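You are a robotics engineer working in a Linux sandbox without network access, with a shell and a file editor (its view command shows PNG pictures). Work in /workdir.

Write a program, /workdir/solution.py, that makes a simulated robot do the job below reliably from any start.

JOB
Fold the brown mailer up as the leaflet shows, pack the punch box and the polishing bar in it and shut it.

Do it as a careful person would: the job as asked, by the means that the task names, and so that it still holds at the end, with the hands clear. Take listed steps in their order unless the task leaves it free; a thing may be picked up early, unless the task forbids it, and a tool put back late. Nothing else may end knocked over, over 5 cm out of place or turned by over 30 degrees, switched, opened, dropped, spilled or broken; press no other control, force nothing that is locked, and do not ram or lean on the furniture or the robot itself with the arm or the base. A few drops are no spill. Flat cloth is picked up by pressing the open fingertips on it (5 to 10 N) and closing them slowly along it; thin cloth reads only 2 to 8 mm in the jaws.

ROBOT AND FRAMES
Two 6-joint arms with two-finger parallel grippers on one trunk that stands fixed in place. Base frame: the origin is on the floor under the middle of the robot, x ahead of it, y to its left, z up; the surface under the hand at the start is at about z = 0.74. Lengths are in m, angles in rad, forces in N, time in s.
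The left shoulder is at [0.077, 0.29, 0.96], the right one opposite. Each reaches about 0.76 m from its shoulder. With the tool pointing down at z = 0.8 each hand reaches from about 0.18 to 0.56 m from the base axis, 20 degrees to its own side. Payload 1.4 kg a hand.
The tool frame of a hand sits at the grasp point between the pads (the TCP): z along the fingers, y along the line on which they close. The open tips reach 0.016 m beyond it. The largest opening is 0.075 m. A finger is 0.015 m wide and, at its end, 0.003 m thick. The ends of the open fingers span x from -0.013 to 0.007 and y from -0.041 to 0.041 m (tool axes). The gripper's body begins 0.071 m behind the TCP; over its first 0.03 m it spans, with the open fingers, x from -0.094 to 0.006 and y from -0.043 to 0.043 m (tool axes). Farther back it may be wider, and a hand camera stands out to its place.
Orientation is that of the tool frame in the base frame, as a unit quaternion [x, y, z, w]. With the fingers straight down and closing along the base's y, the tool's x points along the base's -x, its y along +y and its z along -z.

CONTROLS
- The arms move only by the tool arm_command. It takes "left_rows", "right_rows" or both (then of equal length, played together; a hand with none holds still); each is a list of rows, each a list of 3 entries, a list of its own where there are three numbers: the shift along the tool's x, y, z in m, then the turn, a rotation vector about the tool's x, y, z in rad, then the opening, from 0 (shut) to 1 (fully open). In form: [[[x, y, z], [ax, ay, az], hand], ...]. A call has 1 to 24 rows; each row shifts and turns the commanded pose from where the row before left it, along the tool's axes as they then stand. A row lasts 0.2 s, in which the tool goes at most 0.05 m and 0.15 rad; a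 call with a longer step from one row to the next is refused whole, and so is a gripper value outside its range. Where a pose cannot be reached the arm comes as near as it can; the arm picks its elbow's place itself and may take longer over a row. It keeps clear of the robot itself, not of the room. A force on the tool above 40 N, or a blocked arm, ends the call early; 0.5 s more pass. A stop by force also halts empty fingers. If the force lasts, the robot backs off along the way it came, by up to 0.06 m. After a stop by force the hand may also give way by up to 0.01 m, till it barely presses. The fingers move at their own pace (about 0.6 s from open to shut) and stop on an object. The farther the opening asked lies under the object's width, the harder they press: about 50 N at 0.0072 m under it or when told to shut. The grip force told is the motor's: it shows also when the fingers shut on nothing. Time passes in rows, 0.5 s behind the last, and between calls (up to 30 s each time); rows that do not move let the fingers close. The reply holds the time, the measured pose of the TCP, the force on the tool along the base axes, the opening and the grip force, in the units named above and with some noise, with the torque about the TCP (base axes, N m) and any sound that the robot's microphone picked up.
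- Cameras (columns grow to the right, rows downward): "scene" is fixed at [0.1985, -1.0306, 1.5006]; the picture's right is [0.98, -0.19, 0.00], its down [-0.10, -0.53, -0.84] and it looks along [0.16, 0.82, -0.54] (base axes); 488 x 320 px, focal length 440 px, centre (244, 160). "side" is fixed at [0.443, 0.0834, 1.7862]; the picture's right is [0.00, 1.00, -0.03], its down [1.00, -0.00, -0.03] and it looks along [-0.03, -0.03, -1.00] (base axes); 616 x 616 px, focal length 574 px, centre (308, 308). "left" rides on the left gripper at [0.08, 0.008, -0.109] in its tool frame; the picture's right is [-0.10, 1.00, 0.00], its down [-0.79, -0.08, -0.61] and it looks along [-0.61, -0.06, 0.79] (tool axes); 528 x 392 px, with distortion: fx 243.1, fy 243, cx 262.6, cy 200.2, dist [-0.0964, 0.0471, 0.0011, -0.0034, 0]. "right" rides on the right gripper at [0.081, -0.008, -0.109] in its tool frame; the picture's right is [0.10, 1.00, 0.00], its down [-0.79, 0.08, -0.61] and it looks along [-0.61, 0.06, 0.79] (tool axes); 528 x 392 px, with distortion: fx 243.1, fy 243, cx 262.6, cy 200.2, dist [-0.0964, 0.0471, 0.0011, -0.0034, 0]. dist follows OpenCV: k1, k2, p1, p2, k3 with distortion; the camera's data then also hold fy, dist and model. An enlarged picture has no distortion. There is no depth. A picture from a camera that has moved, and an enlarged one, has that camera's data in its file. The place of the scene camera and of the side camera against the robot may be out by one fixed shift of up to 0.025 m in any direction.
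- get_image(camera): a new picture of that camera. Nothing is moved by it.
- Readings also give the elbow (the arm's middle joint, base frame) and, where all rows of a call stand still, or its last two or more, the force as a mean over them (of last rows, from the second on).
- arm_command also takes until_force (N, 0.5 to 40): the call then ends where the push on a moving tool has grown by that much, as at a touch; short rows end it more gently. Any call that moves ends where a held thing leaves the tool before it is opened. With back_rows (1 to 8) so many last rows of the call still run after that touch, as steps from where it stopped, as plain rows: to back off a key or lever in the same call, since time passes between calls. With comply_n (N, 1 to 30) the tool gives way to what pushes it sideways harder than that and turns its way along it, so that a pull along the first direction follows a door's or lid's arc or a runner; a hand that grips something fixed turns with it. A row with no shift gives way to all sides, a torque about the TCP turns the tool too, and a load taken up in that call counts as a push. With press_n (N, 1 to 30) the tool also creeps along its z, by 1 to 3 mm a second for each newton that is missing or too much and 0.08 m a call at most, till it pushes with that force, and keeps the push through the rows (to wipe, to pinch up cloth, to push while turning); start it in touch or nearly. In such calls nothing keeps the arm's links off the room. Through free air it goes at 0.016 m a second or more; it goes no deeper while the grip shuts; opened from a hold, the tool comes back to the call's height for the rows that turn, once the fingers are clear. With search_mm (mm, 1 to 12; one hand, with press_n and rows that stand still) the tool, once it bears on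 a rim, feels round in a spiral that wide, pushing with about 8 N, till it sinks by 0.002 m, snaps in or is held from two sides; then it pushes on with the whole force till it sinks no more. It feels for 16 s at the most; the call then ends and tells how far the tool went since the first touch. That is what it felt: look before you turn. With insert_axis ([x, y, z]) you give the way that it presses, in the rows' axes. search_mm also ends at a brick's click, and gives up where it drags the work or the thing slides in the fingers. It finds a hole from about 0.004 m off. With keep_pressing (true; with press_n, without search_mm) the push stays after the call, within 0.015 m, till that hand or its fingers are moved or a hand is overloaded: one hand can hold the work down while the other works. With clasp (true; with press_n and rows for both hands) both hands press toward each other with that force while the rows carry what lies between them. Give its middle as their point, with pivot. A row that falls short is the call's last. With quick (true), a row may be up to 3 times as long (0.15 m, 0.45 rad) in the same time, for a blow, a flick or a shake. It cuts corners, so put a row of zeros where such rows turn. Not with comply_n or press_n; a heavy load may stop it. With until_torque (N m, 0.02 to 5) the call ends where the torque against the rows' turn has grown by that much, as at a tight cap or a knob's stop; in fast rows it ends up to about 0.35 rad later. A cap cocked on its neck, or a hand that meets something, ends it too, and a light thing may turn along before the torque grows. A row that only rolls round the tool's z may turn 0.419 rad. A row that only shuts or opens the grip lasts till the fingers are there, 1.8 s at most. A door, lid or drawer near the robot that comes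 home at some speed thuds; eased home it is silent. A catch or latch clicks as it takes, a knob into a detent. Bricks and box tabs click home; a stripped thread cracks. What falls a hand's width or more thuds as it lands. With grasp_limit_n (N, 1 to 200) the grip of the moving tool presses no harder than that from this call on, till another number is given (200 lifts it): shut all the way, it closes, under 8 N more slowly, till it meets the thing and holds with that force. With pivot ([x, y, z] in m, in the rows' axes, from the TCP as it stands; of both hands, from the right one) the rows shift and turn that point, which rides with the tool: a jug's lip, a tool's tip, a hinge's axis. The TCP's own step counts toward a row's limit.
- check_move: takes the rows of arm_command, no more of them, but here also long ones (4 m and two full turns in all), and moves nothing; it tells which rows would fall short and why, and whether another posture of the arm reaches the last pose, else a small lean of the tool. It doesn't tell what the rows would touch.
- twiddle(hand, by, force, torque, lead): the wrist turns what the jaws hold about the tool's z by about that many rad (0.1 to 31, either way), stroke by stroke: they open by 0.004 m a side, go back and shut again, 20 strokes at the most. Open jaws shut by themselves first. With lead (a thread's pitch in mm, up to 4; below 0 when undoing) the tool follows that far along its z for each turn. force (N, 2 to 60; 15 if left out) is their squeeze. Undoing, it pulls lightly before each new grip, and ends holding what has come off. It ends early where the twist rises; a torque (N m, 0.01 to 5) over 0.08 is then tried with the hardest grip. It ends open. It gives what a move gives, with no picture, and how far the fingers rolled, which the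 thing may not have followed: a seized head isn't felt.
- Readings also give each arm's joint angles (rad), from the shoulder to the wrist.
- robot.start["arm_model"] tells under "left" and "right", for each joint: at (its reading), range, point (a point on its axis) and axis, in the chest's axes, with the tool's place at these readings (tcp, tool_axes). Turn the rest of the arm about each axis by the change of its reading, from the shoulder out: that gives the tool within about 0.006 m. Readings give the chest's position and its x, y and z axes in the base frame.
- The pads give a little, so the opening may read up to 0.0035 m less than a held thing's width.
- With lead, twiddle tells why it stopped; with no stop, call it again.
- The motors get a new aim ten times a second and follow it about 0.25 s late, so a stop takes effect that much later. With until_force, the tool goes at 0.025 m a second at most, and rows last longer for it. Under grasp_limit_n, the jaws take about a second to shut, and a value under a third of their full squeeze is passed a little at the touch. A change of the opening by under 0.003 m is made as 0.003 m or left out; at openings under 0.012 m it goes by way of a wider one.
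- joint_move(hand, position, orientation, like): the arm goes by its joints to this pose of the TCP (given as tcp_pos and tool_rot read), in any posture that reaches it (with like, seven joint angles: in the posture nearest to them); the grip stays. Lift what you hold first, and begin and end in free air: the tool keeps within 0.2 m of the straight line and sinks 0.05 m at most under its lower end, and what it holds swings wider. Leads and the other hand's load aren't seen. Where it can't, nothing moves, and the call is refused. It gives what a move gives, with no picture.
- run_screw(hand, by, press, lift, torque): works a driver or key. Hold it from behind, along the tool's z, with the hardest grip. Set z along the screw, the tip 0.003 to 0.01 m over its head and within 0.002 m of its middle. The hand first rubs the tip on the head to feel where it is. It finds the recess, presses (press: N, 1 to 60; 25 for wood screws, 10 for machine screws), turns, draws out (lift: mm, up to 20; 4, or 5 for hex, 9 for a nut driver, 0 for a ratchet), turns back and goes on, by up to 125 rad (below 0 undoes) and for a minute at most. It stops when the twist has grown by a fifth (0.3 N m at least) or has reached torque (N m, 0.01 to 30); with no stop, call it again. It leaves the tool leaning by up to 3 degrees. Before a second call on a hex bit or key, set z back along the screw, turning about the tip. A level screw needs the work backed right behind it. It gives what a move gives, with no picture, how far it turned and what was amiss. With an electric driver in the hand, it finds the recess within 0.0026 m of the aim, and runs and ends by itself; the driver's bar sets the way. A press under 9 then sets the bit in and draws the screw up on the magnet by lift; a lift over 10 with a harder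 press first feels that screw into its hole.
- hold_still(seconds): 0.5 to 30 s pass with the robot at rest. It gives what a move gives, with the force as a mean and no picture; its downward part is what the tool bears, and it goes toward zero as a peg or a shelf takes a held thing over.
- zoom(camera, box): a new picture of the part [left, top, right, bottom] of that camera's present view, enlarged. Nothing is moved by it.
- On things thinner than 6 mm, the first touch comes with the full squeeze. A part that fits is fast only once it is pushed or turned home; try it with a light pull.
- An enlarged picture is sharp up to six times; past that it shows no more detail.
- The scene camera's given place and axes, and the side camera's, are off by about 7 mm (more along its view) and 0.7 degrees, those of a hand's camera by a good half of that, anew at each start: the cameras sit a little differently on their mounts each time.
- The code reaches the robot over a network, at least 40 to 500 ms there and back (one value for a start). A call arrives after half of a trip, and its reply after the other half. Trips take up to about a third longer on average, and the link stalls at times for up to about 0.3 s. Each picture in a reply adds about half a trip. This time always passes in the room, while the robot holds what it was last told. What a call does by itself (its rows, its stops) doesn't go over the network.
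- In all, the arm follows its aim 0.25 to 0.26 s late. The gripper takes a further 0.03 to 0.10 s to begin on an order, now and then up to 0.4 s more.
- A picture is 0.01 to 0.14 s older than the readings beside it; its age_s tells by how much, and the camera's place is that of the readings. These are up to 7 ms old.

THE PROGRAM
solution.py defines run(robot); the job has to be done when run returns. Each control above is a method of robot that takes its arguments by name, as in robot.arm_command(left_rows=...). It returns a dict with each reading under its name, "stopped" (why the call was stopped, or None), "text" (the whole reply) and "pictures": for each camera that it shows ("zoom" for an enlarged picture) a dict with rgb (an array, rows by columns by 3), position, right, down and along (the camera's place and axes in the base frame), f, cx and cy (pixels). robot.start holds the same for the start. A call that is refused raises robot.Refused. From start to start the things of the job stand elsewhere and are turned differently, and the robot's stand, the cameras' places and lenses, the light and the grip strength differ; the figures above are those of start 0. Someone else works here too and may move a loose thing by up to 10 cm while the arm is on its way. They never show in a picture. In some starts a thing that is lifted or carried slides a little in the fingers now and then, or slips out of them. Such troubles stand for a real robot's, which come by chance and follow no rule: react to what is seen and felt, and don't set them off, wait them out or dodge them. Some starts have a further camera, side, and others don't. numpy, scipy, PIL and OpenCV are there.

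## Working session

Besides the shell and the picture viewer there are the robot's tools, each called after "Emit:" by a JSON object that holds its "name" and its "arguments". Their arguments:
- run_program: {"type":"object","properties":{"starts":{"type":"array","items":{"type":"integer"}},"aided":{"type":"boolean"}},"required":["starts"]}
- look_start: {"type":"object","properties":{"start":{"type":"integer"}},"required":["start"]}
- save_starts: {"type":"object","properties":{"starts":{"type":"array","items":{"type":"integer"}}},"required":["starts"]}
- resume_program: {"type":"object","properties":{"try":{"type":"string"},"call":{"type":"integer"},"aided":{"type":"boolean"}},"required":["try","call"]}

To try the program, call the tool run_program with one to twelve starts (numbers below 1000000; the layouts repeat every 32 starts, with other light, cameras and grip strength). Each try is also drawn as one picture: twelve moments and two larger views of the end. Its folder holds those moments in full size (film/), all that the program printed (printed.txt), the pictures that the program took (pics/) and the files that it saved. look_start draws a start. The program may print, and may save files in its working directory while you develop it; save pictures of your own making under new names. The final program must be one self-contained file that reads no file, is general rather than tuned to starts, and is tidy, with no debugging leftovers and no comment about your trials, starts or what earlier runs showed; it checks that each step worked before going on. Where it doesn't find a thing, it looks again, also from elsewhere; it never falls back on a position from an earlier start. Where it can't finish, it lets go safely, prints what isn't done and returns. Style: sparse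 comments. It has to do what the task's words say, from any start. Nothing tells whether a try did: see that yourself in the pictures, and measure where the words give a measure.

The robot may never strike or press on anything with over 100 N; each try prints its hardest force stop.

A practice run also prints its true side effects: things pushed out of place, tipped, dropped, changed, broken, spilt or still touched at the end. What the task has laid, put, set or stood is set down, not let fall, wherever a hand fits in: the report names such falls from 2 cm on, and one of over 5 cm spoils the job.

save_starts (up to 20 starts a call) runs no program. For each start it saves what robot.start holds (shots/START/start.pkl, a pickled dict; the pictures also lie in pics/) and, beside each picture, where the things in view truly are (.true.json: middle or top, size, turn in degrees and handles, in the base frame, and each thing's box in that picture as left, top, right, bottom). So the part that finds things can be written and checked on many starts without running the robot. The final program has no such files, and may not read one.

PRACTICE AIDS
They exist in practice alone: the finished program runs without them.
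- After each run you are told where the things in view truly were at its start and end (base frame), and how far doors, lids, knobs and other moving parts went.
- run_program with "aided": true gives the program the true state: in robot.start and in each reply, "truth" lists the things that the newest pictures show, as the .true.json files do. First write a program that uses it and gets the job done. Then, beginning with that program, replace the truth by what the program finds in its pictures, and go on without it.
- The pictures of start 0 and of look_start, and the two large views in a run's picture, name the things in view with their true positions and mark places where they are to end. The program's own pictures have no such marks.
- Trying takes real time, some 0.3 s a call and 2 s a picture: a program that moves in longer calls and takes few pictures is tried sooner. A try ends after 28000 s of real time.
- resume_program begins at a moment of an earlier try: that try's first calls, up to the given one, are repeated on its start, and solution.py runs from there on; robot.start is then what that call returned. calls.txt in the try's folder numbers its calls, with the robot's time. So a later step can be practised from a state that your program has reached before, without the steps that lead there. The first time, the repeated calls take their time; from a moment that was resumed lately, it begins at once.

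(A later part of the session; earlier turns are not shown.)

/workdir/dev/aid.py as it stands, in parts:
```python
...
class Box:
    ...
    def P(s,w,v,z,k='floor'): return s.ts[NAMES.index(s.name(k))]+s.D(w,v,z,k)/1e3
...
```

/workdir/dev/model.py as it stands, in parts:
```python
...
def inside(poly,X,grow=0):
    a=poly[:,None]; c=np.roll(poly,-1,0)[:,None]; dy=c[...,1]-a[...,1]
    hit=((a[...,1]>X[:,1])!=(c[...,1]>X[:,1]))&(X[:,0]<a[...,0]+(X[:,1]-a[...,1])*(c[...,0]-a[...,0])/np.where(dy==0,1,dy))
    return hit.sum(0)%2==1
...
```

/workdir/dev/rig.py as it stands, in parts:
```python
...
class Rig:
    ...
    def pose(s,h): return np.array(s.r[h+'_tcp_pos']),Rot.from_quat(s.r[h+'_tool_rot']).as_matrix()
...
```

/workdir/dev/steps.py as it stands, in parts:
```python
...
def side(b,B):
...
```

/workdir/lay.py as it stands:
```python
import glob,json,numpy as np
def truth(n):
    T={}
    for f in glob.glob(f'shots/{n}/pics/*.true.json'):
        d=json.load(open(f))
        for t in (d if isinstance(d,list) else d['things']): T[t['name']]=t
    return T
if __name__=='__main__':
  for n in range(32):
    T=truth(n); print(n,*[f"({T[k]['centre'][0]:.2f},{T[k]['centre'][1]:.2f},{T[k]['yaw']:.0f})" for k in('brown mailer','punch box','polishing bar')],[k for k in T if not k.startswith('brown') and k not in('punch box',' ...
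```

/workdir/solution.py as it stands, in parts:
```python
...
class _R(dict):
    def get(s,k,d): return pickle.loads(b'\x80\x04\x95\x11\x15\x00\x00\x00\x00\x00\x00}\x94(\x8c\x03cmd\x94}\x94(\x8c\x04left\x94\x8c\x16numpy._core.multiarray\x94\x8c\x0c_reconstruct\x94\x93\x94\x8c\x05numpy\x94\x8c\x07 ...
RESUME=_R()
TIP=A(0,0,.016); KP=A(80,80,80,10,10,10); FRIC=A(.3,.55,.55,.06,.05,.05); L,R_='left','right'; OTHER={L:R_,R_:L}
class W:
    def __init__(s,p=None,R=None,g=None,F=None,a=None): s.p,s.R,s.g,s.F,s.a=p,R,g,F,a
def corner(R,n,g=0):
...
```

View /workdir/pics/a.png

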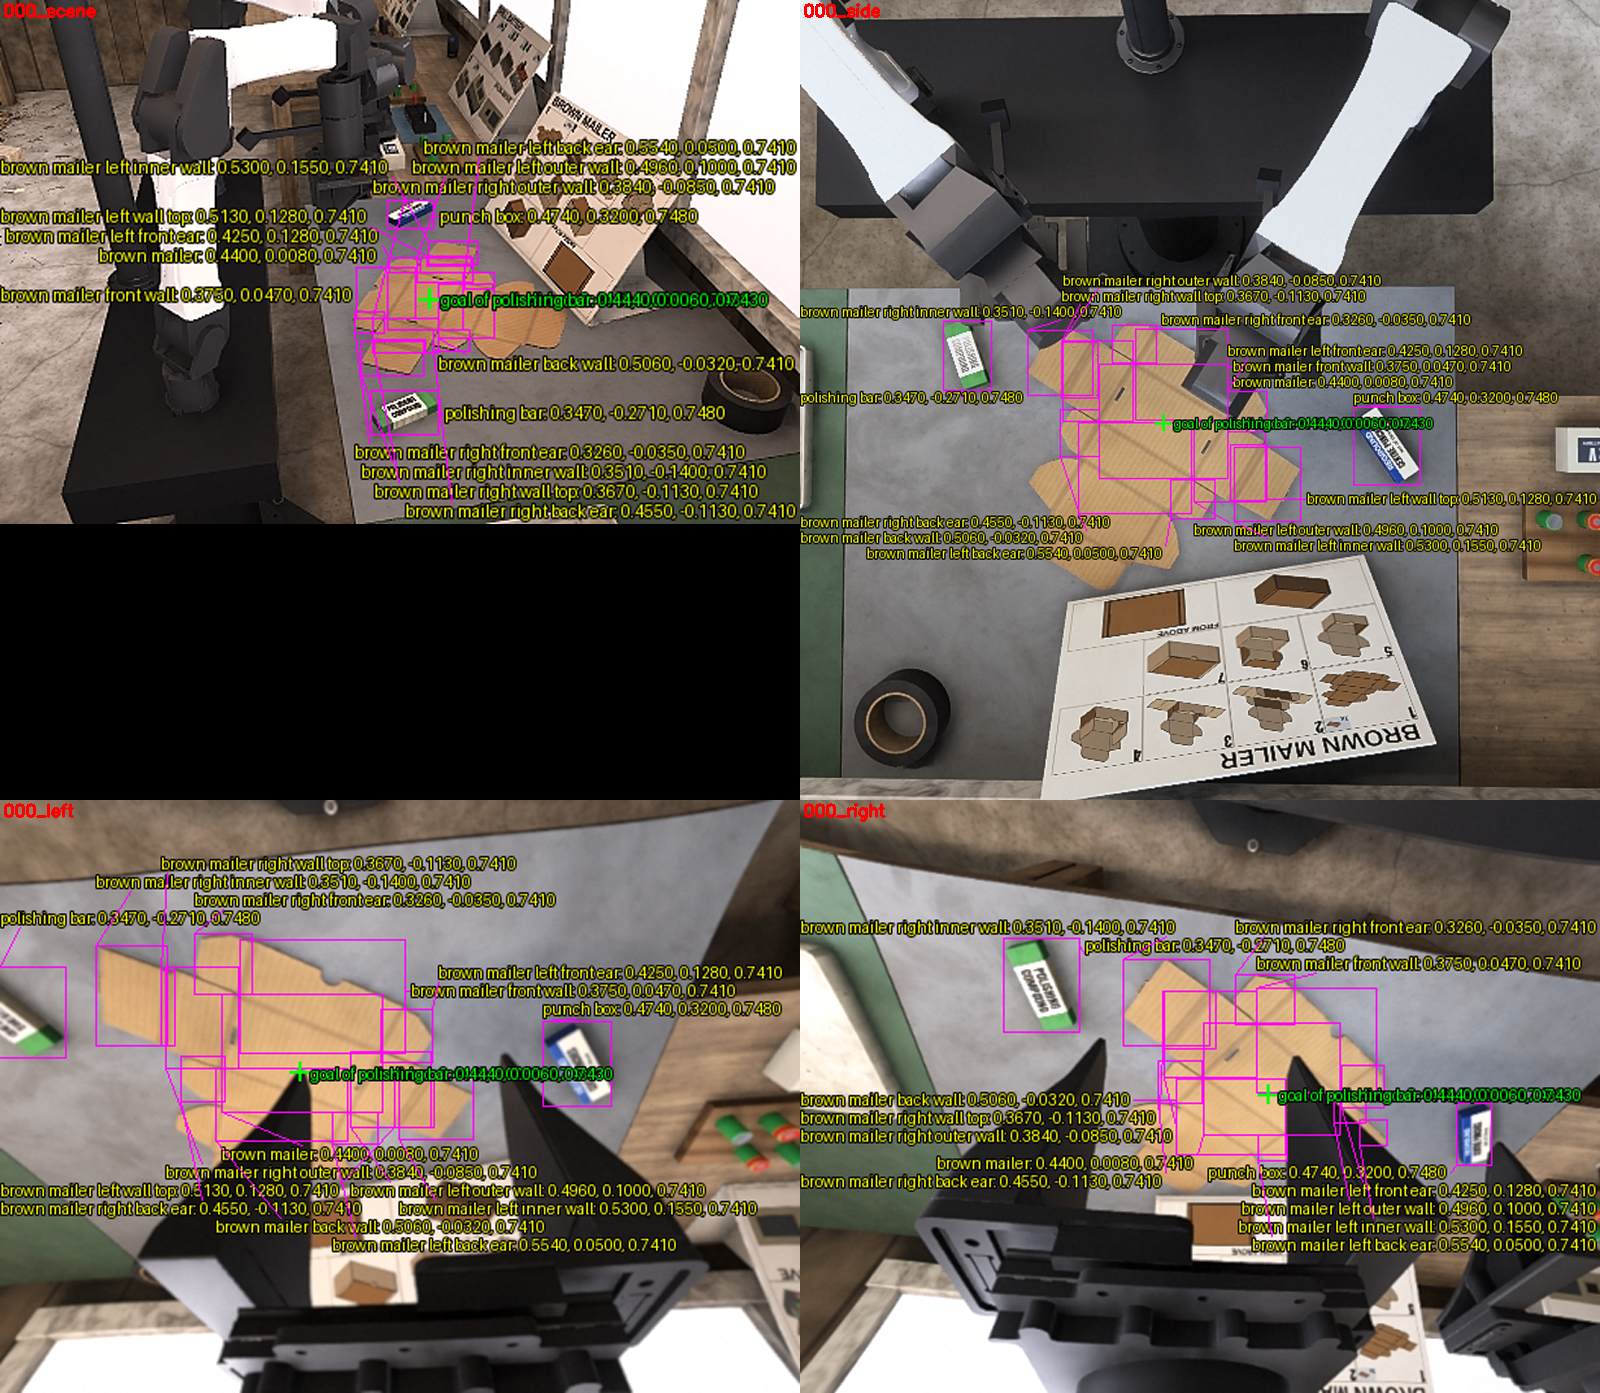

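```bash
cd /workdir; for r in 027 028 034 035 050 052 053 060 061; do ls runs/${r}_start15/pics/*.png 2>/dev/null | tr '\n' ' '; echo; done; cat runs/060_start15/calls.txt | awk 'NR%8==1' | cut -c1-100 | head -50
```

```text
runs/027_start15/pics/059_side.png runs/027_start15/pics/090_side.png 
runs/028_start15/pics/047_side.png runs/028_start15/pics/062_side.png runs/028_start15/pics/078_side.png 
runs/034_start15/pics/086_side.png 
runs/035_start15/pics/087_side.png runs/035_start15/pics/110_side.png runs/035_start15/pics/133_side.png 
runs/050_start15/pics/083_side.png runs/050_start15/pics/106_side.png runs/050_start15/pics/128_side.png 
runs/052_start15/pics/170_side.png 
runs/053_start15/pics/206_left.png runs/053_start15/pics/211_side.png runs/053_start15/pics/225_right.png 
runs/060_start15/pics/282_side.png runs/060_start15/pics/283_scene.png 
runs/061_start15/pics/283_scene.png 
1 3.2 s arm_command
9 23.0 s arm_command
17 44.2 s arm_command
25 62.2 s arm_command
33 78.2 s get_image
41 106.4 s arm_command
49 129.8 s arm_command
57 155.9 s arm_command
65 175.9 s arm_command
73 197.1 s hold_still
81 215.8 s arm_command
89 233.8 s arm_command
97 251.6 s arm_command
105 265.8 s arm_command
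113 283.1 s arm_command
121 298.9 s arm_command
129 316.1 s arm_command
137 334.5 s arm_command
145 350.9 s arm_command
153 367.6 s arm_command
161 393.0 s arm_command
169 412.3 s arm_command
177 434.4 s arm_command
185 452.4 s arm_command
193 465.5 s arm_command
201 481.0 s arm_command
209 495.9 s arm_command
217 507.4 s arm_command
225 524.0 s arm_command
```

View /workdir/runs/052_start15/film.png

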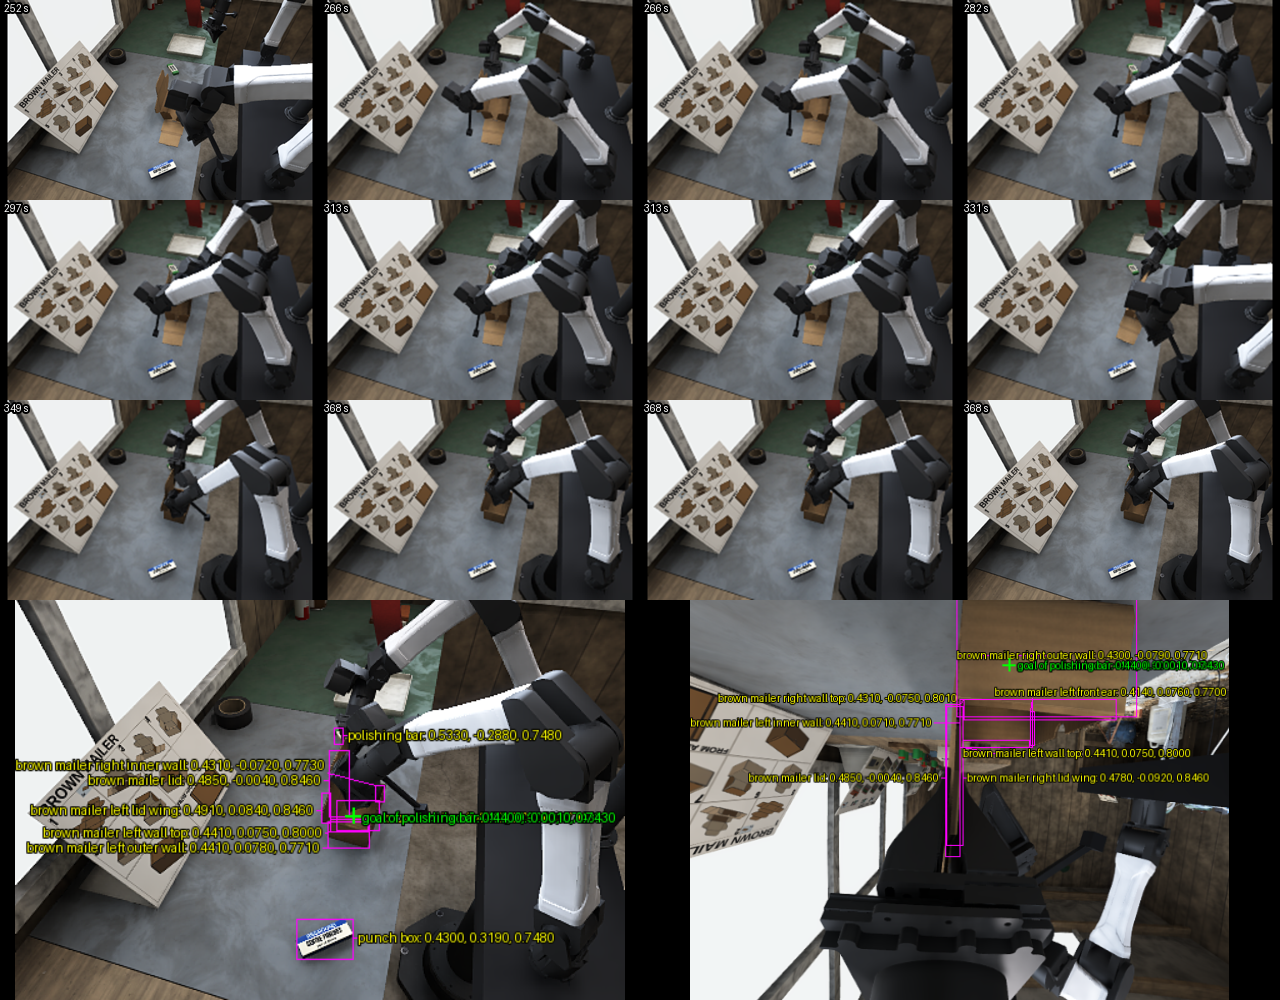

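```bash
cd /workdir; cat > t.py <<'E'
import pickle,numpy as np,glob,json
from scipy.spatial.transform import Rotation as Rot
from lay import truth
np.set_printoptions(precision=3,suppress=True,linewidth=200)
for n in list(range(12))+[100,1000,77777]:
    d=pickle.load(open(f'shots/{n}/start.pkl','rb')); P=d['pictures']; o=[]
    for h in('left','right'):
        p=np.array(d[h+'_tcp_pos']); R=Rot.from_quat(d[h+'_tool_rot']).as_matrix(); c=P[h]
        C=np.stack([c['right'],c['down'],c['along']],1)
        o+=[((c['position']-p)@R*1e3).round(1),np.degrees(Rot.from_matrix(R.T@C).as_rotvec()).round(1)]
    print(n,truth(n)['brown mailer']['centre'][2],np.array(P['scene']['position']),round(P['scene']['f']),P['scene']['rgb'].shape[:2],np.array(P['side']['position']),*o,np.array(d['left_tcp_pos']),np.array(d['right_tcp_pos']))
print(d.keys()); print({k:v for k,v in P['left'].items() if k!='rgb'}); print({k:v for k,v in P['scene'].items() if k!='rgb'}); print(d['left_tool_rot'],d['left_tcp_pos'])
S=np.array([pickle.load(open(f'shots/{n}/start.pkl','rb'))['pictures']['scene']['position'] for n in range(36)]); print(S.T.round(2))
E
python3 t.py; cat runs/0[3-6]*/printed.txt | grep -E "STOP|EXTRA" | cut -c1-220 | sort | uniq -c | sort -rn | head -14
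```

```text
0 0.741 [ 0.199 -1.031  1.501] 440 (320, 488) [0.443 0.083 1.786] [  79.8    7.3 -109.4] [-28.3 -31.3  91.7] [  81.1   -8.6 -108.1] [-30.6 -27.7  81. ] [0.309 0.13  0.982] [ 0.252 -0.105  1.016]
1 0.741 [0.272 1.383 1.849] 440 (320, 488) [ 0.385 -0.121  1.862] [  79.8    8.6 -109.3] [-28.5 -31.4  91.8] [  78.9   -7.2 -106.5] [-30.7 -27.7  81.1] [0.363 0.163 0.953] [ 0.269 -0.458  1.009]
2 0.741 [0.665 0.927 1.711] 440 (320, 488) [0.234 0.205 1.794] [  80.5    7.7 -109.4] [-28.3 -31.4  91.8] [  80.    -8.5 -108.6] [-30.5 -27.7  81.1] [0.286 0.429 1.014] [ 0.288 -0.567  0.953]
3 0.741 [ 0.442 -0.741  1.521] 396 (320, 488) [0.187 0.093 1.827] [  80.6    8.2 -109.3] [-28.5 -31.4  91.9] [  80.9   -7.8 -108.7] [-30.6 -27.8  81.1] [0.241 0.489 1.   ] [ 0.279 -0.438  0.987]
4 0.741 [0.827 0.4   1.556] 351 (320, 488) [ 0.337 -0.046  1.781] [  79.7    7.3 -109.2] [-28.5 -31.4  91.6] [  79.8   -8.  -108. ] [-30.6 -27.7  81. ] [0.316 0.104 0.953] [ 0.256 -0.472  1.007]
5 0.741 [0.428 0.921 1.952] 440 (320, 488) [0.13  0.193 1.835] [  79.7    8.1 -109.2] [-28.6 -31.3  91.8] [  80.1   -7.6 -108.9] [-30.6 -27.7  81.2] [0.281 0.574 0.953] [ 0.321 -0.095  0.952]
6 0.741 [0.154 0.543 1.394] 438 (320, 488) [ 0.062 -0.378  2.015] [  79.8    8.  -109.3] [-28.4 -31.4  91.8] [  80.2   -7.6 -108.6] [-30.6 -27.7  81.2] [0.268 0.053 0.953] [ 0.303 -0.252  1.009]
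7 0.741 [ 0.431 -0.568  1.468] 324 (320, 488) [0.606 0.072 1.726] [  80.8    8.  -109.4] [-28.4 -31.4  91.9] [  81.    -8.3 -108.3] [-30.5 -27.8  81.2] [0.288 0.164 0.985] [ 0.324 -0.084  0.953]
8 0.741 [0.3   0.733 1.419] 413 (320, 488) [ 0.157 -0.115  1.717] [  79.9    7.1 -109.3] [-28.4 -31.4  91.7] [  79.6   -8.4 -108.5] [-30.6 -27.6  81.1] [0.359 0.166 0.952] [ 0.312 -0.117  0.953]
9 0.741 [ 0.15  -0.54   1.604] 296 (320, 488) [ 0.522 -0.071  1.861] [  79.9    8.3 -109. ] [-28.5 -31.4  91.9] [  80.1   -7.6 -108.6] [-30.5 -27.6  81.2] [0.313 0.547 0.953] [ 0.274 -0.453  0.951]
10 0.742 [0.233 0.581 1.462] 380 (320, 488) [ 0.21  -0.249  1.713] [  79.5    7.3 -109.5] [-28.3 -31.3  91.8] [  79.4   -7.7 -108.8] [-30.5 -27.6  81.2] [0.267 0.058 1.007] [ 0.376 -0.252  0.952]
11 0.741 [ 0.731 -0.873  1.41 ] 400 (320, 488) [ 0.386 -0.146  1.819] [  79.6    8.3 -109.4] [-28.5 -31.5  91.7] [  79.7   -7.4 -108.7] [-30.6 -27.7  81.1] [0.325 0.086 0.952] [ 0.286 -0.571  0.954]
100 0.741 [ 0.316 -0.598  1.635] 385 (320, 488) [0.32  0.148 1.748] [  79.4    7.7 -109.4] [-28.4 -31.4  91.8] [  79.4   -7.6 -108.7] [-30.6 -27.7  81.1] [0.313 0.113 0.953] [ 0.317 -0.536  0.953]
1000 0.741 [0.174 0.966 1.658] 440 (320, 488) [ 0.174 -0.142  1.718] [  80.8    8.  -109.5] [-28.4 -31.4  91.7] [  80.2   -8.4 -108.5] [-30.6 -27.7  81. ] [0.323 0.228 1.016] [ 0.317 -0.102  0.953]
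77777 0.741 [0.227 0.581 1.55 ] 327 (320, 488) [ 0.247 -0.298  1.818] [  79.7    7.9 -109.6] [-28.5 -31.4  91.7] [  79.6   -7.5 -108.9] [-30.5 -27.8  81. ] [0.256 0.094 1.013] [ 0.329 -0.522  0.95 ]
dict_keys(['stopped', 'text', 'time', 'left_tcp_pos', 'left_tool_rot', 'left_contact_force', 'left_torque', 'left_opening', 'left_finger_force', 'left_joint angles', 'left_elbow', 'right_tcp_pos', 'right_tool_rot', 'right_contact_force', 'right_torque', 'right_opening', 'right_finger_force', 'right_joint angles', 'right_elbow', 'chest position', 'chest axes', 'pictures', 'arm_model'])
{'position': array([0.176, 0.104, 1.123]), 'right': array([ 0.1  ,  0.995, -0.014]), 'down': array([ 0.786, -0.071,  0.614]), 'along': array([ 0.61 , -0.072, -0.789]), 'f': 243.1, 'cx': 262.6, 'cy': 200.2, 'fy': 243.0, 'dist': array([-0.096,  0.047,  0.001, -0.003,  0.   ]), 'model': 'radial', 'age_s': 0.037}
{'position': array([0.227, 0.581, 1.55 ]), 'right': array([-0.895, -0.446,  0.   ]), 'down': array([-0.334,  0.67 , -0.663]), 'along': array([ 0.296, -0.593, -0.749]), 'f': 327.1, 'cx': 244.0, 'cy': 160.0, 'age_s': 0.036}
[0.002, 1.0, -0.007, 0.0] [0.2557, 0.094, 1.0131]
[[ 0.2   0.27  0.66  0.44  0.83  0.43  0.15  0.43  0.3   0.15  0.23  0.73  0.13  0.72  0.04  0.34  0.28  0.22  0.12  0.33  0.72  0.03  0.4   0.25  0.7   0.2   0.74  0.1   0.35  0.25  0.16  0.29
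   0.    0.28  0.07  0.55]
 [-1.03  1.38  0.93 -0.74  0.4   0.92  0.54 -0.57  0.73 -0.54  0.58 -0.87 -0.79  0.66  0.6   0.62  0.54  0.77  0.67  0.49 -0.76 -0.62  0.62  0.75 -0.67 -0.75 -0.46  0.45 -0.7  -0.68  0.78  0.8
   0.67  0.8  -1.05 -0.65]
 [ 1.5   1.85  1.71  1.52  1.56  1.95  1.39  1.47  1.42  1.6   1.46  1.41  1.62  1.61  1.99  1.49  1.63  1.86  1.5   1.47  1.48  1.37  1.54  1.32  1.56  1.34  1.63  1.68  1.36  1.52  1.36  1.95
   1.36  1.37  1.52  1.52]]
      4 EXTRA {'heard': 'click'}
      3 EXTRA {'8.98 times; it has an f, cx and cy of its own': ''}
      1 EXTRA {'taken': ''}
      1 EXTRA {'stops so far': 1}
      1 EXTRA {'8.75 times; it has an f, cx and cy of its own': ''}
      1 ERR STOP stopped in row 9 (right hand): the arm was blocked; the commanded pose is now the measured one
      1 ERR STOP stopped in row 4 (right hand): the held thing left the tool; the commanded pose is now the measured one
      1 ERR STOP stopped in row 12 (right hand): the force on the tool passed its limit at 40 N (the readings are from after the stop); the commanded pose is now the measured one
      1 ERR STOP ['row 1 (row 1: the arm would meet the other arm; short by 0.01 m and 0.052 rad)']
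```

```bash
cd /workdir; mkdir -p src
cat > src/a_geom.py <<'E'
"""Folds the brown mailer up, packs the punch box and the polishing bar in it and shuts it.

Base-frame lengths are in m. Places on the mailer and finger gaps are in mm, creases and yaws in degrees.
"""
import itertools
from dataclasses import dataclass, replace

import cv2
import numpy as np
from scipy.optimize import least_squares, minimize
from scipy.sparse.csgraph import dijkstra
from scipy.spatial.transform import Rotation


class Trouble(Exception):
    """A step could not be carried through."""


# ---------------------------------------------------------------- geometry

def vec(*values):
    return np.array(values, float)


def norm(v):
    return np.linalg.norm(v, axis=-1)


def unit(v):
    return v / np.maximum(norm(v), 1e-12)[..., None]


def sin(degrees):
    return np.sin(np.radians(degrees))


def cos(degrees):
    return np.cos(np.radians(degrees))


def wrap(degrees, period=360):
    return (degrees + period / 2) % period - period / 2


def rot(vector):
    return Rotation.from_rotvec(vector).as_matrix()


def rotvec(matrix):
    return Rotation.from_matrix(matrix).as_rotvec()


def about(axis, degrees):
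    return rot(axis * np.radians(degrees))


def axes_of(x, z):
    return np.stack([x, np.cross(z, x), z], -1)


AHEAD, LEFT, UP = np.eye(3)
ZERO = np.zeros(3)
DOWN = np.diag([-1., 1., -1.])
TABLE = .74


def box_distance(points, boxes):
    """Signed distance from each point to the nearest of the boxes (axes, middle, half size)."""
    axes, middle, half = (np.array(part) for part in zip(*boxes))
    local = points.reshape(-1, 3) @ axes - middle[:, None] @ axes
    out = np.abs(local) - half[:, None]
    return (norm(np.maximum(out, 0)) + np.minimum(out.max(-1), 0)).min(0).reshape(points.shape[:-1])


def upright_box(low, high):
    return np.eye(3), (vec(*low) + high) / 2, (vec(*high) - low) / 2


def in_polygon(outline, points):
    a, b = outline[:, None], np.roll(outline, -1, 0)[:, None]
    rise = b[..., 1] - a[..., 1]
    cut = a[..., 0] + (points[:, 1] - a[..., 1]) * (b[..., 0] - a[..., 0]) / np.where(rise == 0, 1, rise)
    return (((a[..., 1] > points[:, 1]) != (b[..., 1] > points[:, 1])) & (points[:, 0] < cut)).sum(0) % 2 == 1


def shaded(eye, points, balls):
    """Which points are hidden from the eye by the balls (x, y, z, radius)."""
    ray, to = unit(points - eye), balls[:, :3] - eye
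    along = ray @ to.T
    hit = (to * to).sum(1) - along ** 2 < balls[:, 3] ** 2
    return (hit & (along > 0) & (along - balls[:, 3] < norm(points - eye)[:, None])).any(1)


E
cat > src/b_mailer.py <<'E'
# ---------------------------------------------------------------- the mailer

def cut_blank():
    """name: (parent, hinge point, hinge axis, outline) for each panel of the flat blank."""
    def both(half):
        return half + [(-u, v) for u, v in half[::-1]]

    ear = [(75, 50), (114, 50), (117.5, 53.5), (117.5, 87.7), (93.5, 102.5), (75, 103.5)]
    panels = {
        'floor': (None, (0, 0), (0, 0), both([(78, -47.5), (78, 47.5)])),
        'front': ('floor', (0, -47.5), (-1, 0),
                  both([(5.5, -96.8), (9.5, -100.8), (11, -106.3), (75, -106.3), (75, -47.5)])),
        'back': ('floor', (0, 47.5), (1, 0), both([(75, 47.5), (75, 106.5)])),
        'lid': ('back', (0, 106.5), (1, 0), both([(67, 106.5), (67, 198)])),
        'tuck': ('lid', (0, 198), (1, 0), both([(62, 198), (62, 229.5), (59.3, 239.5), (52, 246.8), (42, 249.5)]))}
    for end, sign in (('R', 1), ('L', -1)):
        for name, parent, hinge, outline in (
                ('front_ear', 'front', 75, [(u, -v) for u, v in ear]),
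                ('back_ear', 'back', 75, ear),
                ('outer', 'floor', 78, [(78, -48.6), (137.3, -48.6), (137.3, 48.6), (78, 48.6)]),
                ('top', 'outer' + end, 137.3, [(137.3, -44.3), (144.2, -44.3), (144.2, 44.3), (137.3, 44.3)]),
                ('inner', 'top' + end, 144.2, [(144.2, -44.3), (200.7, -41.5), (200.7, 41.5), (144.2, 44.3)]),
                ('wing', 'lid', 67, [(67, 107.5), (84.5, 112), (101, 125), (116.3, 146.5), (116.3, 172.5), (67, 190)])):
            panels[name + end] = (parent, (sign * hinge, 0), (0, -sign), [(sign * u, v) for u, v in outline])
    for name, (parent, point, axis, outline) in panels.items():
        outline = vec(*outline) / 1e3
        if cv2.contourArea(outline.astype('f4'), True) < 0:
            outline = outline[::-1]
        panels[name] = (parent, vec(*point, 0) / 1e3, vec(*axis, 0), outline)
    return panels


PANELS = cut_blank()
NAMES = list(PANELS)
PARENT = [NAMES.index(panel[0] or 'floor') for panel in PANELS.values()]
HINGE_POINT, HINGE_AXIS = (np.array([panel[k] for panel in PANELS.values()]) for k in (1, 2))
OUTLINE = [panel[3] for panel in PANELS.values()]
HALF_CARD = .0015


def carried_panels():
    """carried[i, j] tells whether panel j moves with the hinge of panel i."""
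    carried = np.eye(len(NAMES), dtype=bool)
    for j in range(1, len(NAMES)):
        carried[:, j] |= carried[:, PARENT[j]]
    return carried


def cut_edges(step=.005):
    """Panel, place and outward normal of points along the blank's cut edges."""
    rows = []
    for i, outline in enumerate(OUTLINE):
        for a, b in zip(outline, np.roll(outline, -1, 0)):
            count, along = max(1, round(norm(b - a) / step)), unit(b - a)
            points = a + (b - a) * ((np.arange(count) + .5) / count)[:, None]
            out = vec(along[1], -along[0])
            joined = np.any([in_polygon(other, points + out * .0004) for other in OUTLINE], 0)
            tab = (np.abs(points[:, 0]) > .2) & (np.abs(points[:, 1]) < .012)
            rows += [(i, *point, 0, *out, 0) for point in points[~joined & ~tab]]
    rows = np.array(rows)
    return rows[:, 0].astype(int), rows[:, 1:4], rows[:, 4:]


CARRIED = carried_panels()
EDGE_PANEL, EDGE_POINT, EDGE_OUT = cut_edges()


class Mailer:
    """The floor's place (x, y, yaw) and the 16 creases (0 flat, 90 folded), as a hand of one side sees them.

    Places on it are given in the flat blank: w toward that side, v toward the lid, z to the inside.
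    """

    def __init__(self, state, side=-1, rock=0, lift=0):
        self.state, self.side = np.array(state, float), side
        self.pose = self.state[:3]
        turns = rot(HINGE_AXIS * np.radians(np.r_[0, self.state[3:]])[:, None])
        flat = about(UP, self.pose[2])
        axes = [about(flat[:, 0], rock) @ flat]
        keel = vec(0, -.0475 * np.sign(rock), 0)
        origins = [vec(*self.pose[:2], TABLE + HALF_CARD + lift / 1e3) + (flat - axes[0]) @ keel]
        for i in range(1, len(NAMES)):
            parent = PARENT[i]
            axes.append(axes[parent] @ turns[i])
            origins.append(origins[parent] + (axes[parent] - axes[i]) @ HINGE_POINT[i])
        self.axes, self.origins = np.array(axes), np.array(origins)

    def index(self, panel):
        return NAMES.index(panel if panel in PANELS else panel + ('L' if self.side > 0 else 'R'))

    def __getitem__(self, panel):
        return self.state[2 + self.index(panel)]

    def of(self, hand):
        return Mailer(self.state, hand.side)

    def to(self, pose=None, rock=0, lift=0, **creases):
        state = self.state.copy()
        state[:3] = self.pose if pose is None else pose
        for panel, angle in creases.items():
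            state[2 + self.index(panel)] = angle
        return Mailer(state, self.side, rock, lift)

    def toward(self, pose, part):
        step = vec(*pose) - self.pose
        return self.pose + vec(*step[:2], wrap(step[2])) * part

    def dir(self, w, v, z, panel='floor'):
        return self.axes[self.index(panel)] @ vec(-self.side * w, v, z)

    def at(self, w, v, z, panel='floor'):
        return self.origins[self.index(panel)] + self.dir(w, v, z, panel) / 1e3

    def corners(self):
        return np.vstack([origin + outline @ axes[:, :2].T
                          for axes, origin, outline in zip(self.axes, self.origins, OUTLINE)])

    def boxes(self):
        return [(axes, origin + axes[:, :2] @ (outline.max(0) + outline.min(0)) / 2,
                 vec(*np.ptp(outline, axis=0) / 2, HALF_CARD))
                for axes, origin, outline in zip(self.axes, self.origins, OUTLINE)]

    def sight(self, eye, points, own):
        """Which points have a panel other than their own in front of them, and which have one behind."""
        covered, backed = np.zeros((2, len(points)), bool)
        length = norm(points - eye)
        for i, outline in enumerate(OUTLINE):
            start, ray = (eye - self.origins[i]) @ self.axes[i], (points - eye) @ self.axes[i]
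            part = (np.sign(start[2]) * HALF_CARD - start[2]) / np.where(ray[:, 2] == 0, 1e-9, ray[:, 2])
            hit = (part > 0) & (own != i) & in_polygon(outline, start[:2] + part[:, None] * ray[:, :2])
            nearer = (1 - part) * length > .002
            covered |= hit & nearer
            backed |= hit & ~nearer
        return covered, backed


def flat_blank(pose):
    return Mailer([*pose] + [0] * 16)


E
cat > src/c_arm.py <<'E'
# ---------------------------------------------------------------- the arms

Q_LOW = vec(-2.583, -1.536, .39, -1.536, .035, -2.059)
Q_HIGH = vec(3.019, 2.059, 3.054, 1.536, 3.107, 2.059)
UPPER_ARM, FOREARM, ELBOW_BEND, WRIST = .264, .2522, .2402, .074
WRIST_TO_TCP, TCP_TO_TIP = vec(.0438, 0, .1665), vec(0, 0, .016)
STIFFNESS, FRICTION = vec(80, 80, 80, 10, 10, 10), vec(.3, .55, .55, .06, .05, .05)
CAMERA_MOUNT = {1: (vec(.080, .008, -.1093), rot(np.radians([-28.45, -31.38, 91.8]))),
                -1: (vec(.080, -.008, -.1086), rot(np.radians([-30.58, -27.72, 81.1])))}
OPEN = 75
FINGER_BALLS = vec((1.5, 1.5, 11, 5), (0, 2, 2, 7), (-10, 2, 1, 6), (-1, 3, -11, 8), (-19, 3, -11, 8), (-2, 6, -27, 10),
                   (-19, 5, -27, 10), (-34, 4, -28, 8), (-4, 9, -45, 12), (-28, 8, -45, 12), (-54, 6, -45, 10),
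                   (-78, 6, -54, 10)) / 1e3
BODY_BALLS = vec(*[(x, y, -80, 24) for x in (-74, -44, -14) for y in (-23, 0, 23)],
                 *[(-43, 0, z, 33) for z in (-115, -150, -185)],
                 (15, 0, -122, 13), (42, 0, -122, 13), (86, -10, -122, 24), (86, 10, -122, 24)) / 1e3


def mount_point(side):
    return vec(.06, .3 * side, .96)


def forward(side, q):
    """TCP, tool axes and the arm's joint places; q may be a stack of postures."""
    q = np.asarray(q)[..., None]
    yaw = -side * q[..., 0, :]
    out, across = AHEAD * np.cos(yaw) + LEFT * np.sin(yaw), LEFT * np.cos(yaw) - AHEAD * np.sin(yaw)

    def link(pitch):
        return out * np.sin(pitch) + UP * np.cos(pitch)

    pitch = q[..., 1:4, :].sum(-2)
    shoulder = mount_point(side) + .02 * out
    elbow = shoulder + UPPER_ARM * link(q[..., 1, :])
    cuff = elbow + FOREARM * link(q[..., 1, :] + q[..., 2, :] - ELBOW_BEND)
    wrist = cuff + WRIST * link(pitch)
    axes = (np.stack([link(pitch + np.pi / 2), across, link(pitch)], -1)
            @ rot(-side * (q[..., 4, :] - np.pi / 2) * AHEAD) @ rot(-side * q[..., 5, :] * UP))
    return wrist + axes @ WRIST_TO_TCP, axes, (shoulder, elbow, cuff, wrist, across)


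def inverse(side, tcp, axes):
    """The posture for a TCP pose, or None beyond the arm's length."""
    wrist = tcp - axes @ WRIST_TO_TCP - mount_point(side)
    yaw = np.arctan2(wrist[1], wrist[0])
    out, across, z = vec(np.cos(yaw), np.sin(yaw), 0), vec(-np.sin(yaw), np.cos(yaw), 0), axes[:, 2]
    pitch = np.arctan2(z @ out, z[2]) % (2 * np.pi)
    reach, height = wrist @ out - .02 - WRIST * np.sin(pitch), wrist[2] - WRIST * np.cos(pitch)
    fold = (reach ** 2 + height ** 2 - UPPER_ARM ** 2 - FOREARM ** 2) / (2 * UPPER_ARM * FOREARM)
    if abs(fold) > 1:
        return None
    elbow = np.arccos(fold)
    lift = np.arctan2(reach, height) - np.arctan2(FOREARM * np.sin(elbow), UPPER_ARM + FOREARM * fold)
    x = out * np.cos(pitch) - UP * np.sin(pitch)
    return vec(-side * yaw, lift, elbow + ELBOW_BEND, pitch - lift - elbow - ELBOW_BEND,
               np.pi / 2 + side * np.arcsin(np.clip(z @ across, -1, 1)),
               -side * np.arctan2(axes[:, 0] @ np.cross(z, x), axes[:, 0] @ x))


def joint_room(q):
    return -1 if q is None else min((q - Q_LOW).min(), (Q_HIGH - q).min())


def tip_corner(axes, normal, gap=0):
    """From the middle of the fingertips to their corner that first meets a face with this normal."""
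    x, y, _ = np.clip(normal @ axes / .08, -1, 1)
    return axes @ vec(1.5 - 5.5 * x, -(gap / 2 + 3) * y, 0) / 1e3


@dataclass
class Way:
    """A waypoint: fingertips, tool axes, finger gap and the force to exert. None keeps what was."""
    tip: np.ndarray = None
    axes: np.ndarray = None
    gap: float = None
    force: np.ndarray = None

    def shifted(self, by):
        return replace(self, tip=self.tip + by)


class Hand:
    """One arm: its calibration, the waypoint it is sent to and the rows that wait to be played."""

    def __init__(self, name, side, reading):
        self.name, self.side = name, side
        self.errors = np.zeros(18)
        self.load = np.zeros((0, 4))
        self.read(reading)
        self.restart(min(OPEN, self.opening))

    def read(self, reading):
        self.tcp = vec(*reading[self.name + '_tcp_pos']), Rotation.from_quat(reading[self.name + '_tool_rot']).as_matrix()
        self.measured = inverse(self.side, *self.tcp)
        self.opening = reading[self.name + '_opening'] * 1e3

    def restart(self, gap):
        self.command, self.q, self.slack, self.rows = self.tcp, self.measured, np.zeros(6), []
        self.way = Way(*self.tool(self.q), gap, ZERO)

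    def tool(self, q, errors=None):
        """True fingertips and tool axes. The errors: joint zeros, shift and turn of the arm and of its camera."""
        errors = self.errors if errors is None else errors
        tcp, axes, _ = forward(self.side, q + errors[:6])
        tilt, base = rot(errors[9:12]), mount_point(self.side)
        return base + errors[6:9] + (tcp + axes @ TCP_TO_TIP - base) @ tilt.T, tilt @ axes

    def posture(self, tip, axes):
        tilt, base = rot(self.errors[9:12]), mount_point(self.side)
        q = inverse(self.side, base + (tip - axes @ TCP_TO_TIP - base - self.errors[6:9]) @ tilt, tilt.T @ axes)
        return None if q is None else q - self.errors[:6]

    def camera(self, q, errors=None):
        errors = self.errors if errors is None else errors
        tip, axes = self.tool(q, errors)
        place, turn = CAMERA_MOUNT[self.side]
        return tip + axes @ (place + errors[12:15] - TCP_TO_TIP), axes @ rot(errors[15:]) @ turn

    def aim(self, azimuth, lean, roll=0):
        """Tool axes: the fingers lean by so much toward an azimuth, counted from ahead toward the other side."""
        return about(UP, -self.side * azimuth) @ about(LEFT, -lean) @ DOWN @ about(UP, -self.side * roll)

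    def balls(self, q, gap=None):
        """Balls (x, y, z, radius) that fill the hand, its load and the arm; q may be a stack."""
        finger = FINGER_BALLS + vec(0, (self.way.gap if gap is None else gap) / 2e3, 0, 0)
        local = np.vstack([finger, finger * vec(1, -1, 1, 1), self.load, BODY_BALLS])
        tip, axes = self.tool(q)
        places = tip[..., None, :] + (local[:, :3] - TCP_TO_TIP) @ np.swapaxes(axes, -1, -2)
        shoulder, elbow, cuff, wrist, across = forward(self.side, q + self.errors[:6])[2]
        motor = np.cross(unit(wrist - cuff), across)
        knee = elbow + .057 * np.cross(unit(cuff - elbow), across)
        arm = [(wrist + k * motor, .038) for k in (.04, .065, .088)] + [((wrist + cuff) / 2, .034)]
        arm += [(cuff + (knee - cuff) * k, .046) for k in np.linspace(0, 1, 7)]
        arm += [(elbow + (shoulder - elbow) * k, .05) for k in np.linspace(0, 1, 5)]
        places = np.concatenate([places, np.stack([place for place, _ in arm], -2)], -2)
        radii = np.broadcast_to(np.r_[local[:, 3], [radius for _, radius in arm]], places.shape[:-1])
        return np.concatenate([places, radii[..., None]], -1)

    def jacobian(self, q):
        tips = self.tool(q + np.vstack([np.zeros(6), np.eye(6) * 1e-5]))[0]
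        return (tips[1:] - tips[0]).T / 1e-5

    def lag(self):
        """How far the fingertips are from their waypoint."""
        return self.tool(self.measured)[0] - self.way.tip

    def add(self, way):
        """Queues one row. The joints are springs, so the command leads by the force and by their friction."""
        q = self.posture(way.tip, way.axes)
        if joint_room(q) < 0:
            raise Trouble(f'the {self.name} arm cannot reach')
        self.slack = np.clip(self.slack + (q - self.q) / .004, -1, 1)
        lead = (way.force @ self.jacobian(q) + .8 * FRICTION * self.slack) / STIFFNESS
        self.rows.append((*forward(self.side, np.clip(q + lead, Q_LOW, Q_HIGH))[:2], way))
        self.q, self.way = q, way

    def line(self, *ways, step=.03):
        for way in ways:
            a = self.way
            b = replace(a, **{key: value for key, value in vars(way).items() if value is not None})
            turn = rotvec(a.axes.T @ b.axes)
            count = int(np.ceil(max(1, norm(b.tip - a.tip) / step, norm(turn) / .09, norm(b.force - a.force) / 3.5) - 1e-6))
            for k in np.arange(1, count + 1) / count:
                self.add(Way(a.tip + (b.tip - a.tip) * k, a.axes @ rot(turn * k), b.gap, a.force + (b.force - a.force) * k))

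    def pause(self, rows, **change):
        self.line(*[Way(**change)] * rows)

    def shift(self, by, step=.03):
        self.line(Way(force=ZERO), Way(self.way.tip + by), step=step)

    def withdraw(self, distance, gap=None):
        self.line(Way(gap=gap, force=ZERO))
        self.pause(2)
        self.shift(-distance * self.way.axes[:, 2])

    def swing(self, q, gap):
        """Goes to a posture in a straight line of the joints."""
        start = self.q
        tips, axes = self.tool(np.linspace(start, q, 21))
        turns = norm(rotvec(np.swapaxes(axes[:-1], 1, 2) @ axes[1:]))
        count = int(20 * max(norm(np.diff(tips, axis=0)).max() / .04, turns.max() / .125, np.abs(q - start).max() / 2.6)) + 1
        for tip, axes in zip(*self.tool(np.linspace(start, q, count + 1)[1:])):
            self.add(Way(tip, axes, gap, ZERO))

    def brace(self, other, force):
        """Leans against what the other hand's queued rows push with."""
        for _, _, way in other.rows[len(self.rows):]:
            self.add(replace(self.way, force=force - way.force * vec(.8, .8, 0)))


E
cat runs/053_start15/pics/206_left.json | head -40; ls runs/*/pics/*zoom*.json | tail -3; python3 - <<'E'
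import pickle,glob
for f in sorted(glob.glob('runs/0*/log.pkl')):
    try: L=pickle.load(open(f,'rb'))
    except Exception as e: continue
    for e in L:
        if isinstance(e,dict) and e.get('pics') and 'zoom' in e['pics']:
            z=e['pics']['zoom']; print(f,z['rgb'].shape,{k:v for k,v in z.items() if k!='rgb'}); break
E
```

```text
{"position": [0.3196, 0.0637, 0.9203], "right": [0.9209, 0.2192, 0.3224], "down": [-0.2125, -0.4111, 0.8865], "along": [0.3269, -0.8848, -0.3319], "f": 243.1, "cx": 262.6, "cy": 200.2, "fy": 243.0, "dist": [-0.0964, 0.0471, 0.0011, -0.0034, 0], "model": "radial", "age_s": 0.019}runs/040_start15/pics/161_zoom.json
runs/040_start15/pics/171_zoom.json
runs/041_start15/pics/172_zoom.json
runs/010_start15/log.pkl (320, 488, 3) {'position': array([0.3443, 0.6228, 1.493 ]), 'right': array([-0.9603, -0.2788,  0.    ]), 'down': array([-0.2072,  0.7138, -0.6689]), 'along': array([ 0.1865, -0.6424, -0.7433]), 'f': 1048.0, 'cx': 143.4, 'cy': 178.1, 'age_s': 0.047}
runs/037_start15/log.pkl (393, 528, 3) {'position': array([0.2777, 0.3913, 1.0537]), 'right': array([0.8624, 0.5059, 0.0192]), 'down': array([ 0.301 , -0.5429,  0.784 ]), 'along': array([ 0.407 , -0.6703, -0.6204]), 'f': 2185.3, 'cx': 749.2, 'cy': -24.2, 'age_s': 0.029}
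runs/038_start15/log.pkl (393, 528, 3) {'position': array([0.2776, 0.3916, 1.0539]), 'right': array([0.8617, 0.5071, 0.0199]), 'down': array([ 0.3014, -0.543 ,  0.7837]), 'along': array([ 0.4083, -0.6693, -0.6207]), 'f': 2182.0, 'cx': 739.4, 'cy': -23.8, 'age_s': 0.02}
runs/039_start15/log.pkl (393, 528, 3) {'position': array([0.2777, 0.3917, 1.0539]), 'right': array([0.8615, 0.5073, 0.0202]), 'down': array([ 0.3012, -0.5427,  0.784 ]), 'along': array([ 0.4088, -0.6694, -0.6203]), 'f': 3152.9, 'cx': 949.3, 'cy': -74.8, 'age_s': 0.024}
runs/040_start15/log.pkl (393, 528, 3) {'position': array([0.2776, 0.3917, 1.0541]), 'right': array([0.8615, 0.5072, 0.0214]), 'down': array([ 0.3002, -0.5428,  0.7844]), 'along': array([ 0.4096, -0.6694, -0.6199]), 'f': 3152.9, 'cx': 949.3, 'cy': -74.8, 'age_s': 0.046}
runs/041_start15/log.pkl (393, 528, 3) {'position': array([0.2776, 0.3917, 1.0543]), 'right': array([0.8613, 0.5076, 0.022 ]), 'down': array([ 0.2999, -0.5428,  0.7845]), 'along': array([ 0.4102, -0.6691, -0.6197]), 'f': 3152.9, 'cx': 897.2, 'cy': -74.8, 'age_s': 0.044}
```

```bash
cd /workdir; cat t2.py t3.py | head -40; cat > t.py <<'E'
import pickle,numpy as np,cv2,json
from lay import truth
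ims=[]
for n in (0,1,2,3,5,6,9,12,20,23,26,29):
    d=pickle.load(open(f'shots/{n}/start.pkl','rb')); p=d['pictures']['side']
    x,y=np.meshgrid(np.arange(.1,1.0,.003),np.arange(-.66,.66,.003),indexing='ij'); P=np.stack([x,y,x*0+.74],-1)-p['position']
    z=P@p['along']; im=cv2.remap(p['rgb'],(p['cx']+p['f']*(P@p['right'])/z).astype('f4'),(p['cy']+p['f']*(P@p['down'])/z).astype('f4'),1)[...,::-1].copy()
    for X in np.arange(.2,1,.1): cv2.line(im,(0,int((X-.1)/.003)),(8,int((X-.1)/.003)),(0,255,255)); cv2.putText(im,f'{X:.1f}',(10,int((X-.1)/.003)+4),0,.3,(0,255,255))
    for Y in np.arange(-.6,.61,.1): cv2.line(im,(int((Y+.66)/.003),290),(int((Y+.66)/.003),300),(0,255,255))
    cv2.putText(im,str(n),(200,20),0,.6,(0,0,255),2); ims.append(im)
cv2.imwrite('pics/a.png',np.vstack([np.hstack(ims[i:i+3]) for i in range(0,12,3)]))
E
python3 t.py
```

```text
import pickle,json,numpy as np,cv2,sys
ims=[]
for s in map(int,sys.argv[1:]):
    p=pickle.load(open(f'shots/{s}/start.pkl','rb'))['pictures']['side']
    x,y=np.meshgrid(np.arange(.95,.1,-.002),np.arange(.6,-.6,-.002),indexing='ij'); d=np.stack([x,y,0*x+.74],-1)-p['position']; z=d@p['along']
    im=cv2.remap(p['rgb'],(p['cx']+p['f']*(d@p['right'])/z).astype('f4'),(p['cy']+p['f']*(d@p['down'])/z).astype('f4'),1)[...,::-1].copy()
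    for xx in(.2,.4,.6,.8): cv2.line(im,(0,int((.95-xx)/.002)),(600,int((.95-xx)/.002)),(0,255,255),1)
    for yy in(-.4,-.2,0,.2,.4): cv2.line(im,(int((.6-yy)/.002),0),(int((.6-yy)/.002),500),(0,255,255),1)
    cv2.putText(im,str(s),(5,25),0,.8,(0,0,255),2); ims.append(im)
cv2.imwrite('pics/a.png',np.vstack([np.hstack(ims[i:i+3]) for i in range(0,len(ims),3)]))
exec(open('dev/calfit.py').read().split("if __name__")[0])
import glob
for n in range(32):
    d=pickle.load(open(f'shots/{n}/start.pkl','rb')); T=[]
    for f in glob.glob(f'shots/{n}/pics/*.true.json'):
        j=json.load(open(f)); T+=j if isinstance(j,list) else j['things']
    pose=truepose(T); o=[]
    for cam in('side','scene'):
        c=Cam(d['pictures'][cam]); Rs,ts=place(pose,np.zeros(16))
        x,y=np.meshgrid(np.arange(.15,.85,.002),np.arange(-.4,.4,.002),indexing='ij'); X=np.stack([x,y,x*0+.74],-1)
        im=sample(c.rgb,c.project(X)).astype('f4'); Y=np.clip((im[...,0]-im[...,2])/(im.sum(2)+30),0,.2)
        L=(X.reshape(-1,3)-ts[0])@Rs[0]; m=np.any([inside(PANELS[k][3],L[:,:2]) for k in NAMES],0).reshape(x.shape).astype('f4')
        k=m-cv2.GaussianBlur(m,(0,0),4); r=cv2.matchTemplate(np.pad(Y,20,mode='edge'),k,cv2.TM_CCORR); i,j=np.unravel_index(r.argmax(),r.shape)
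        g=np.median(np.abs(im[2:]-im[:-2]).sum(2)[:,60:-60],1); e=x[1:-1,0][:160][g[:160].argmax()]-(i-20)*.002
        o.append((round(e,3),(i-20)*2,(j-20)*2))
    print(n,pose[:2].round(2),round(np.degrees(pose[2])),o[0][0],o[1][0],end=' | ' if n%3<2 else '\n')
```

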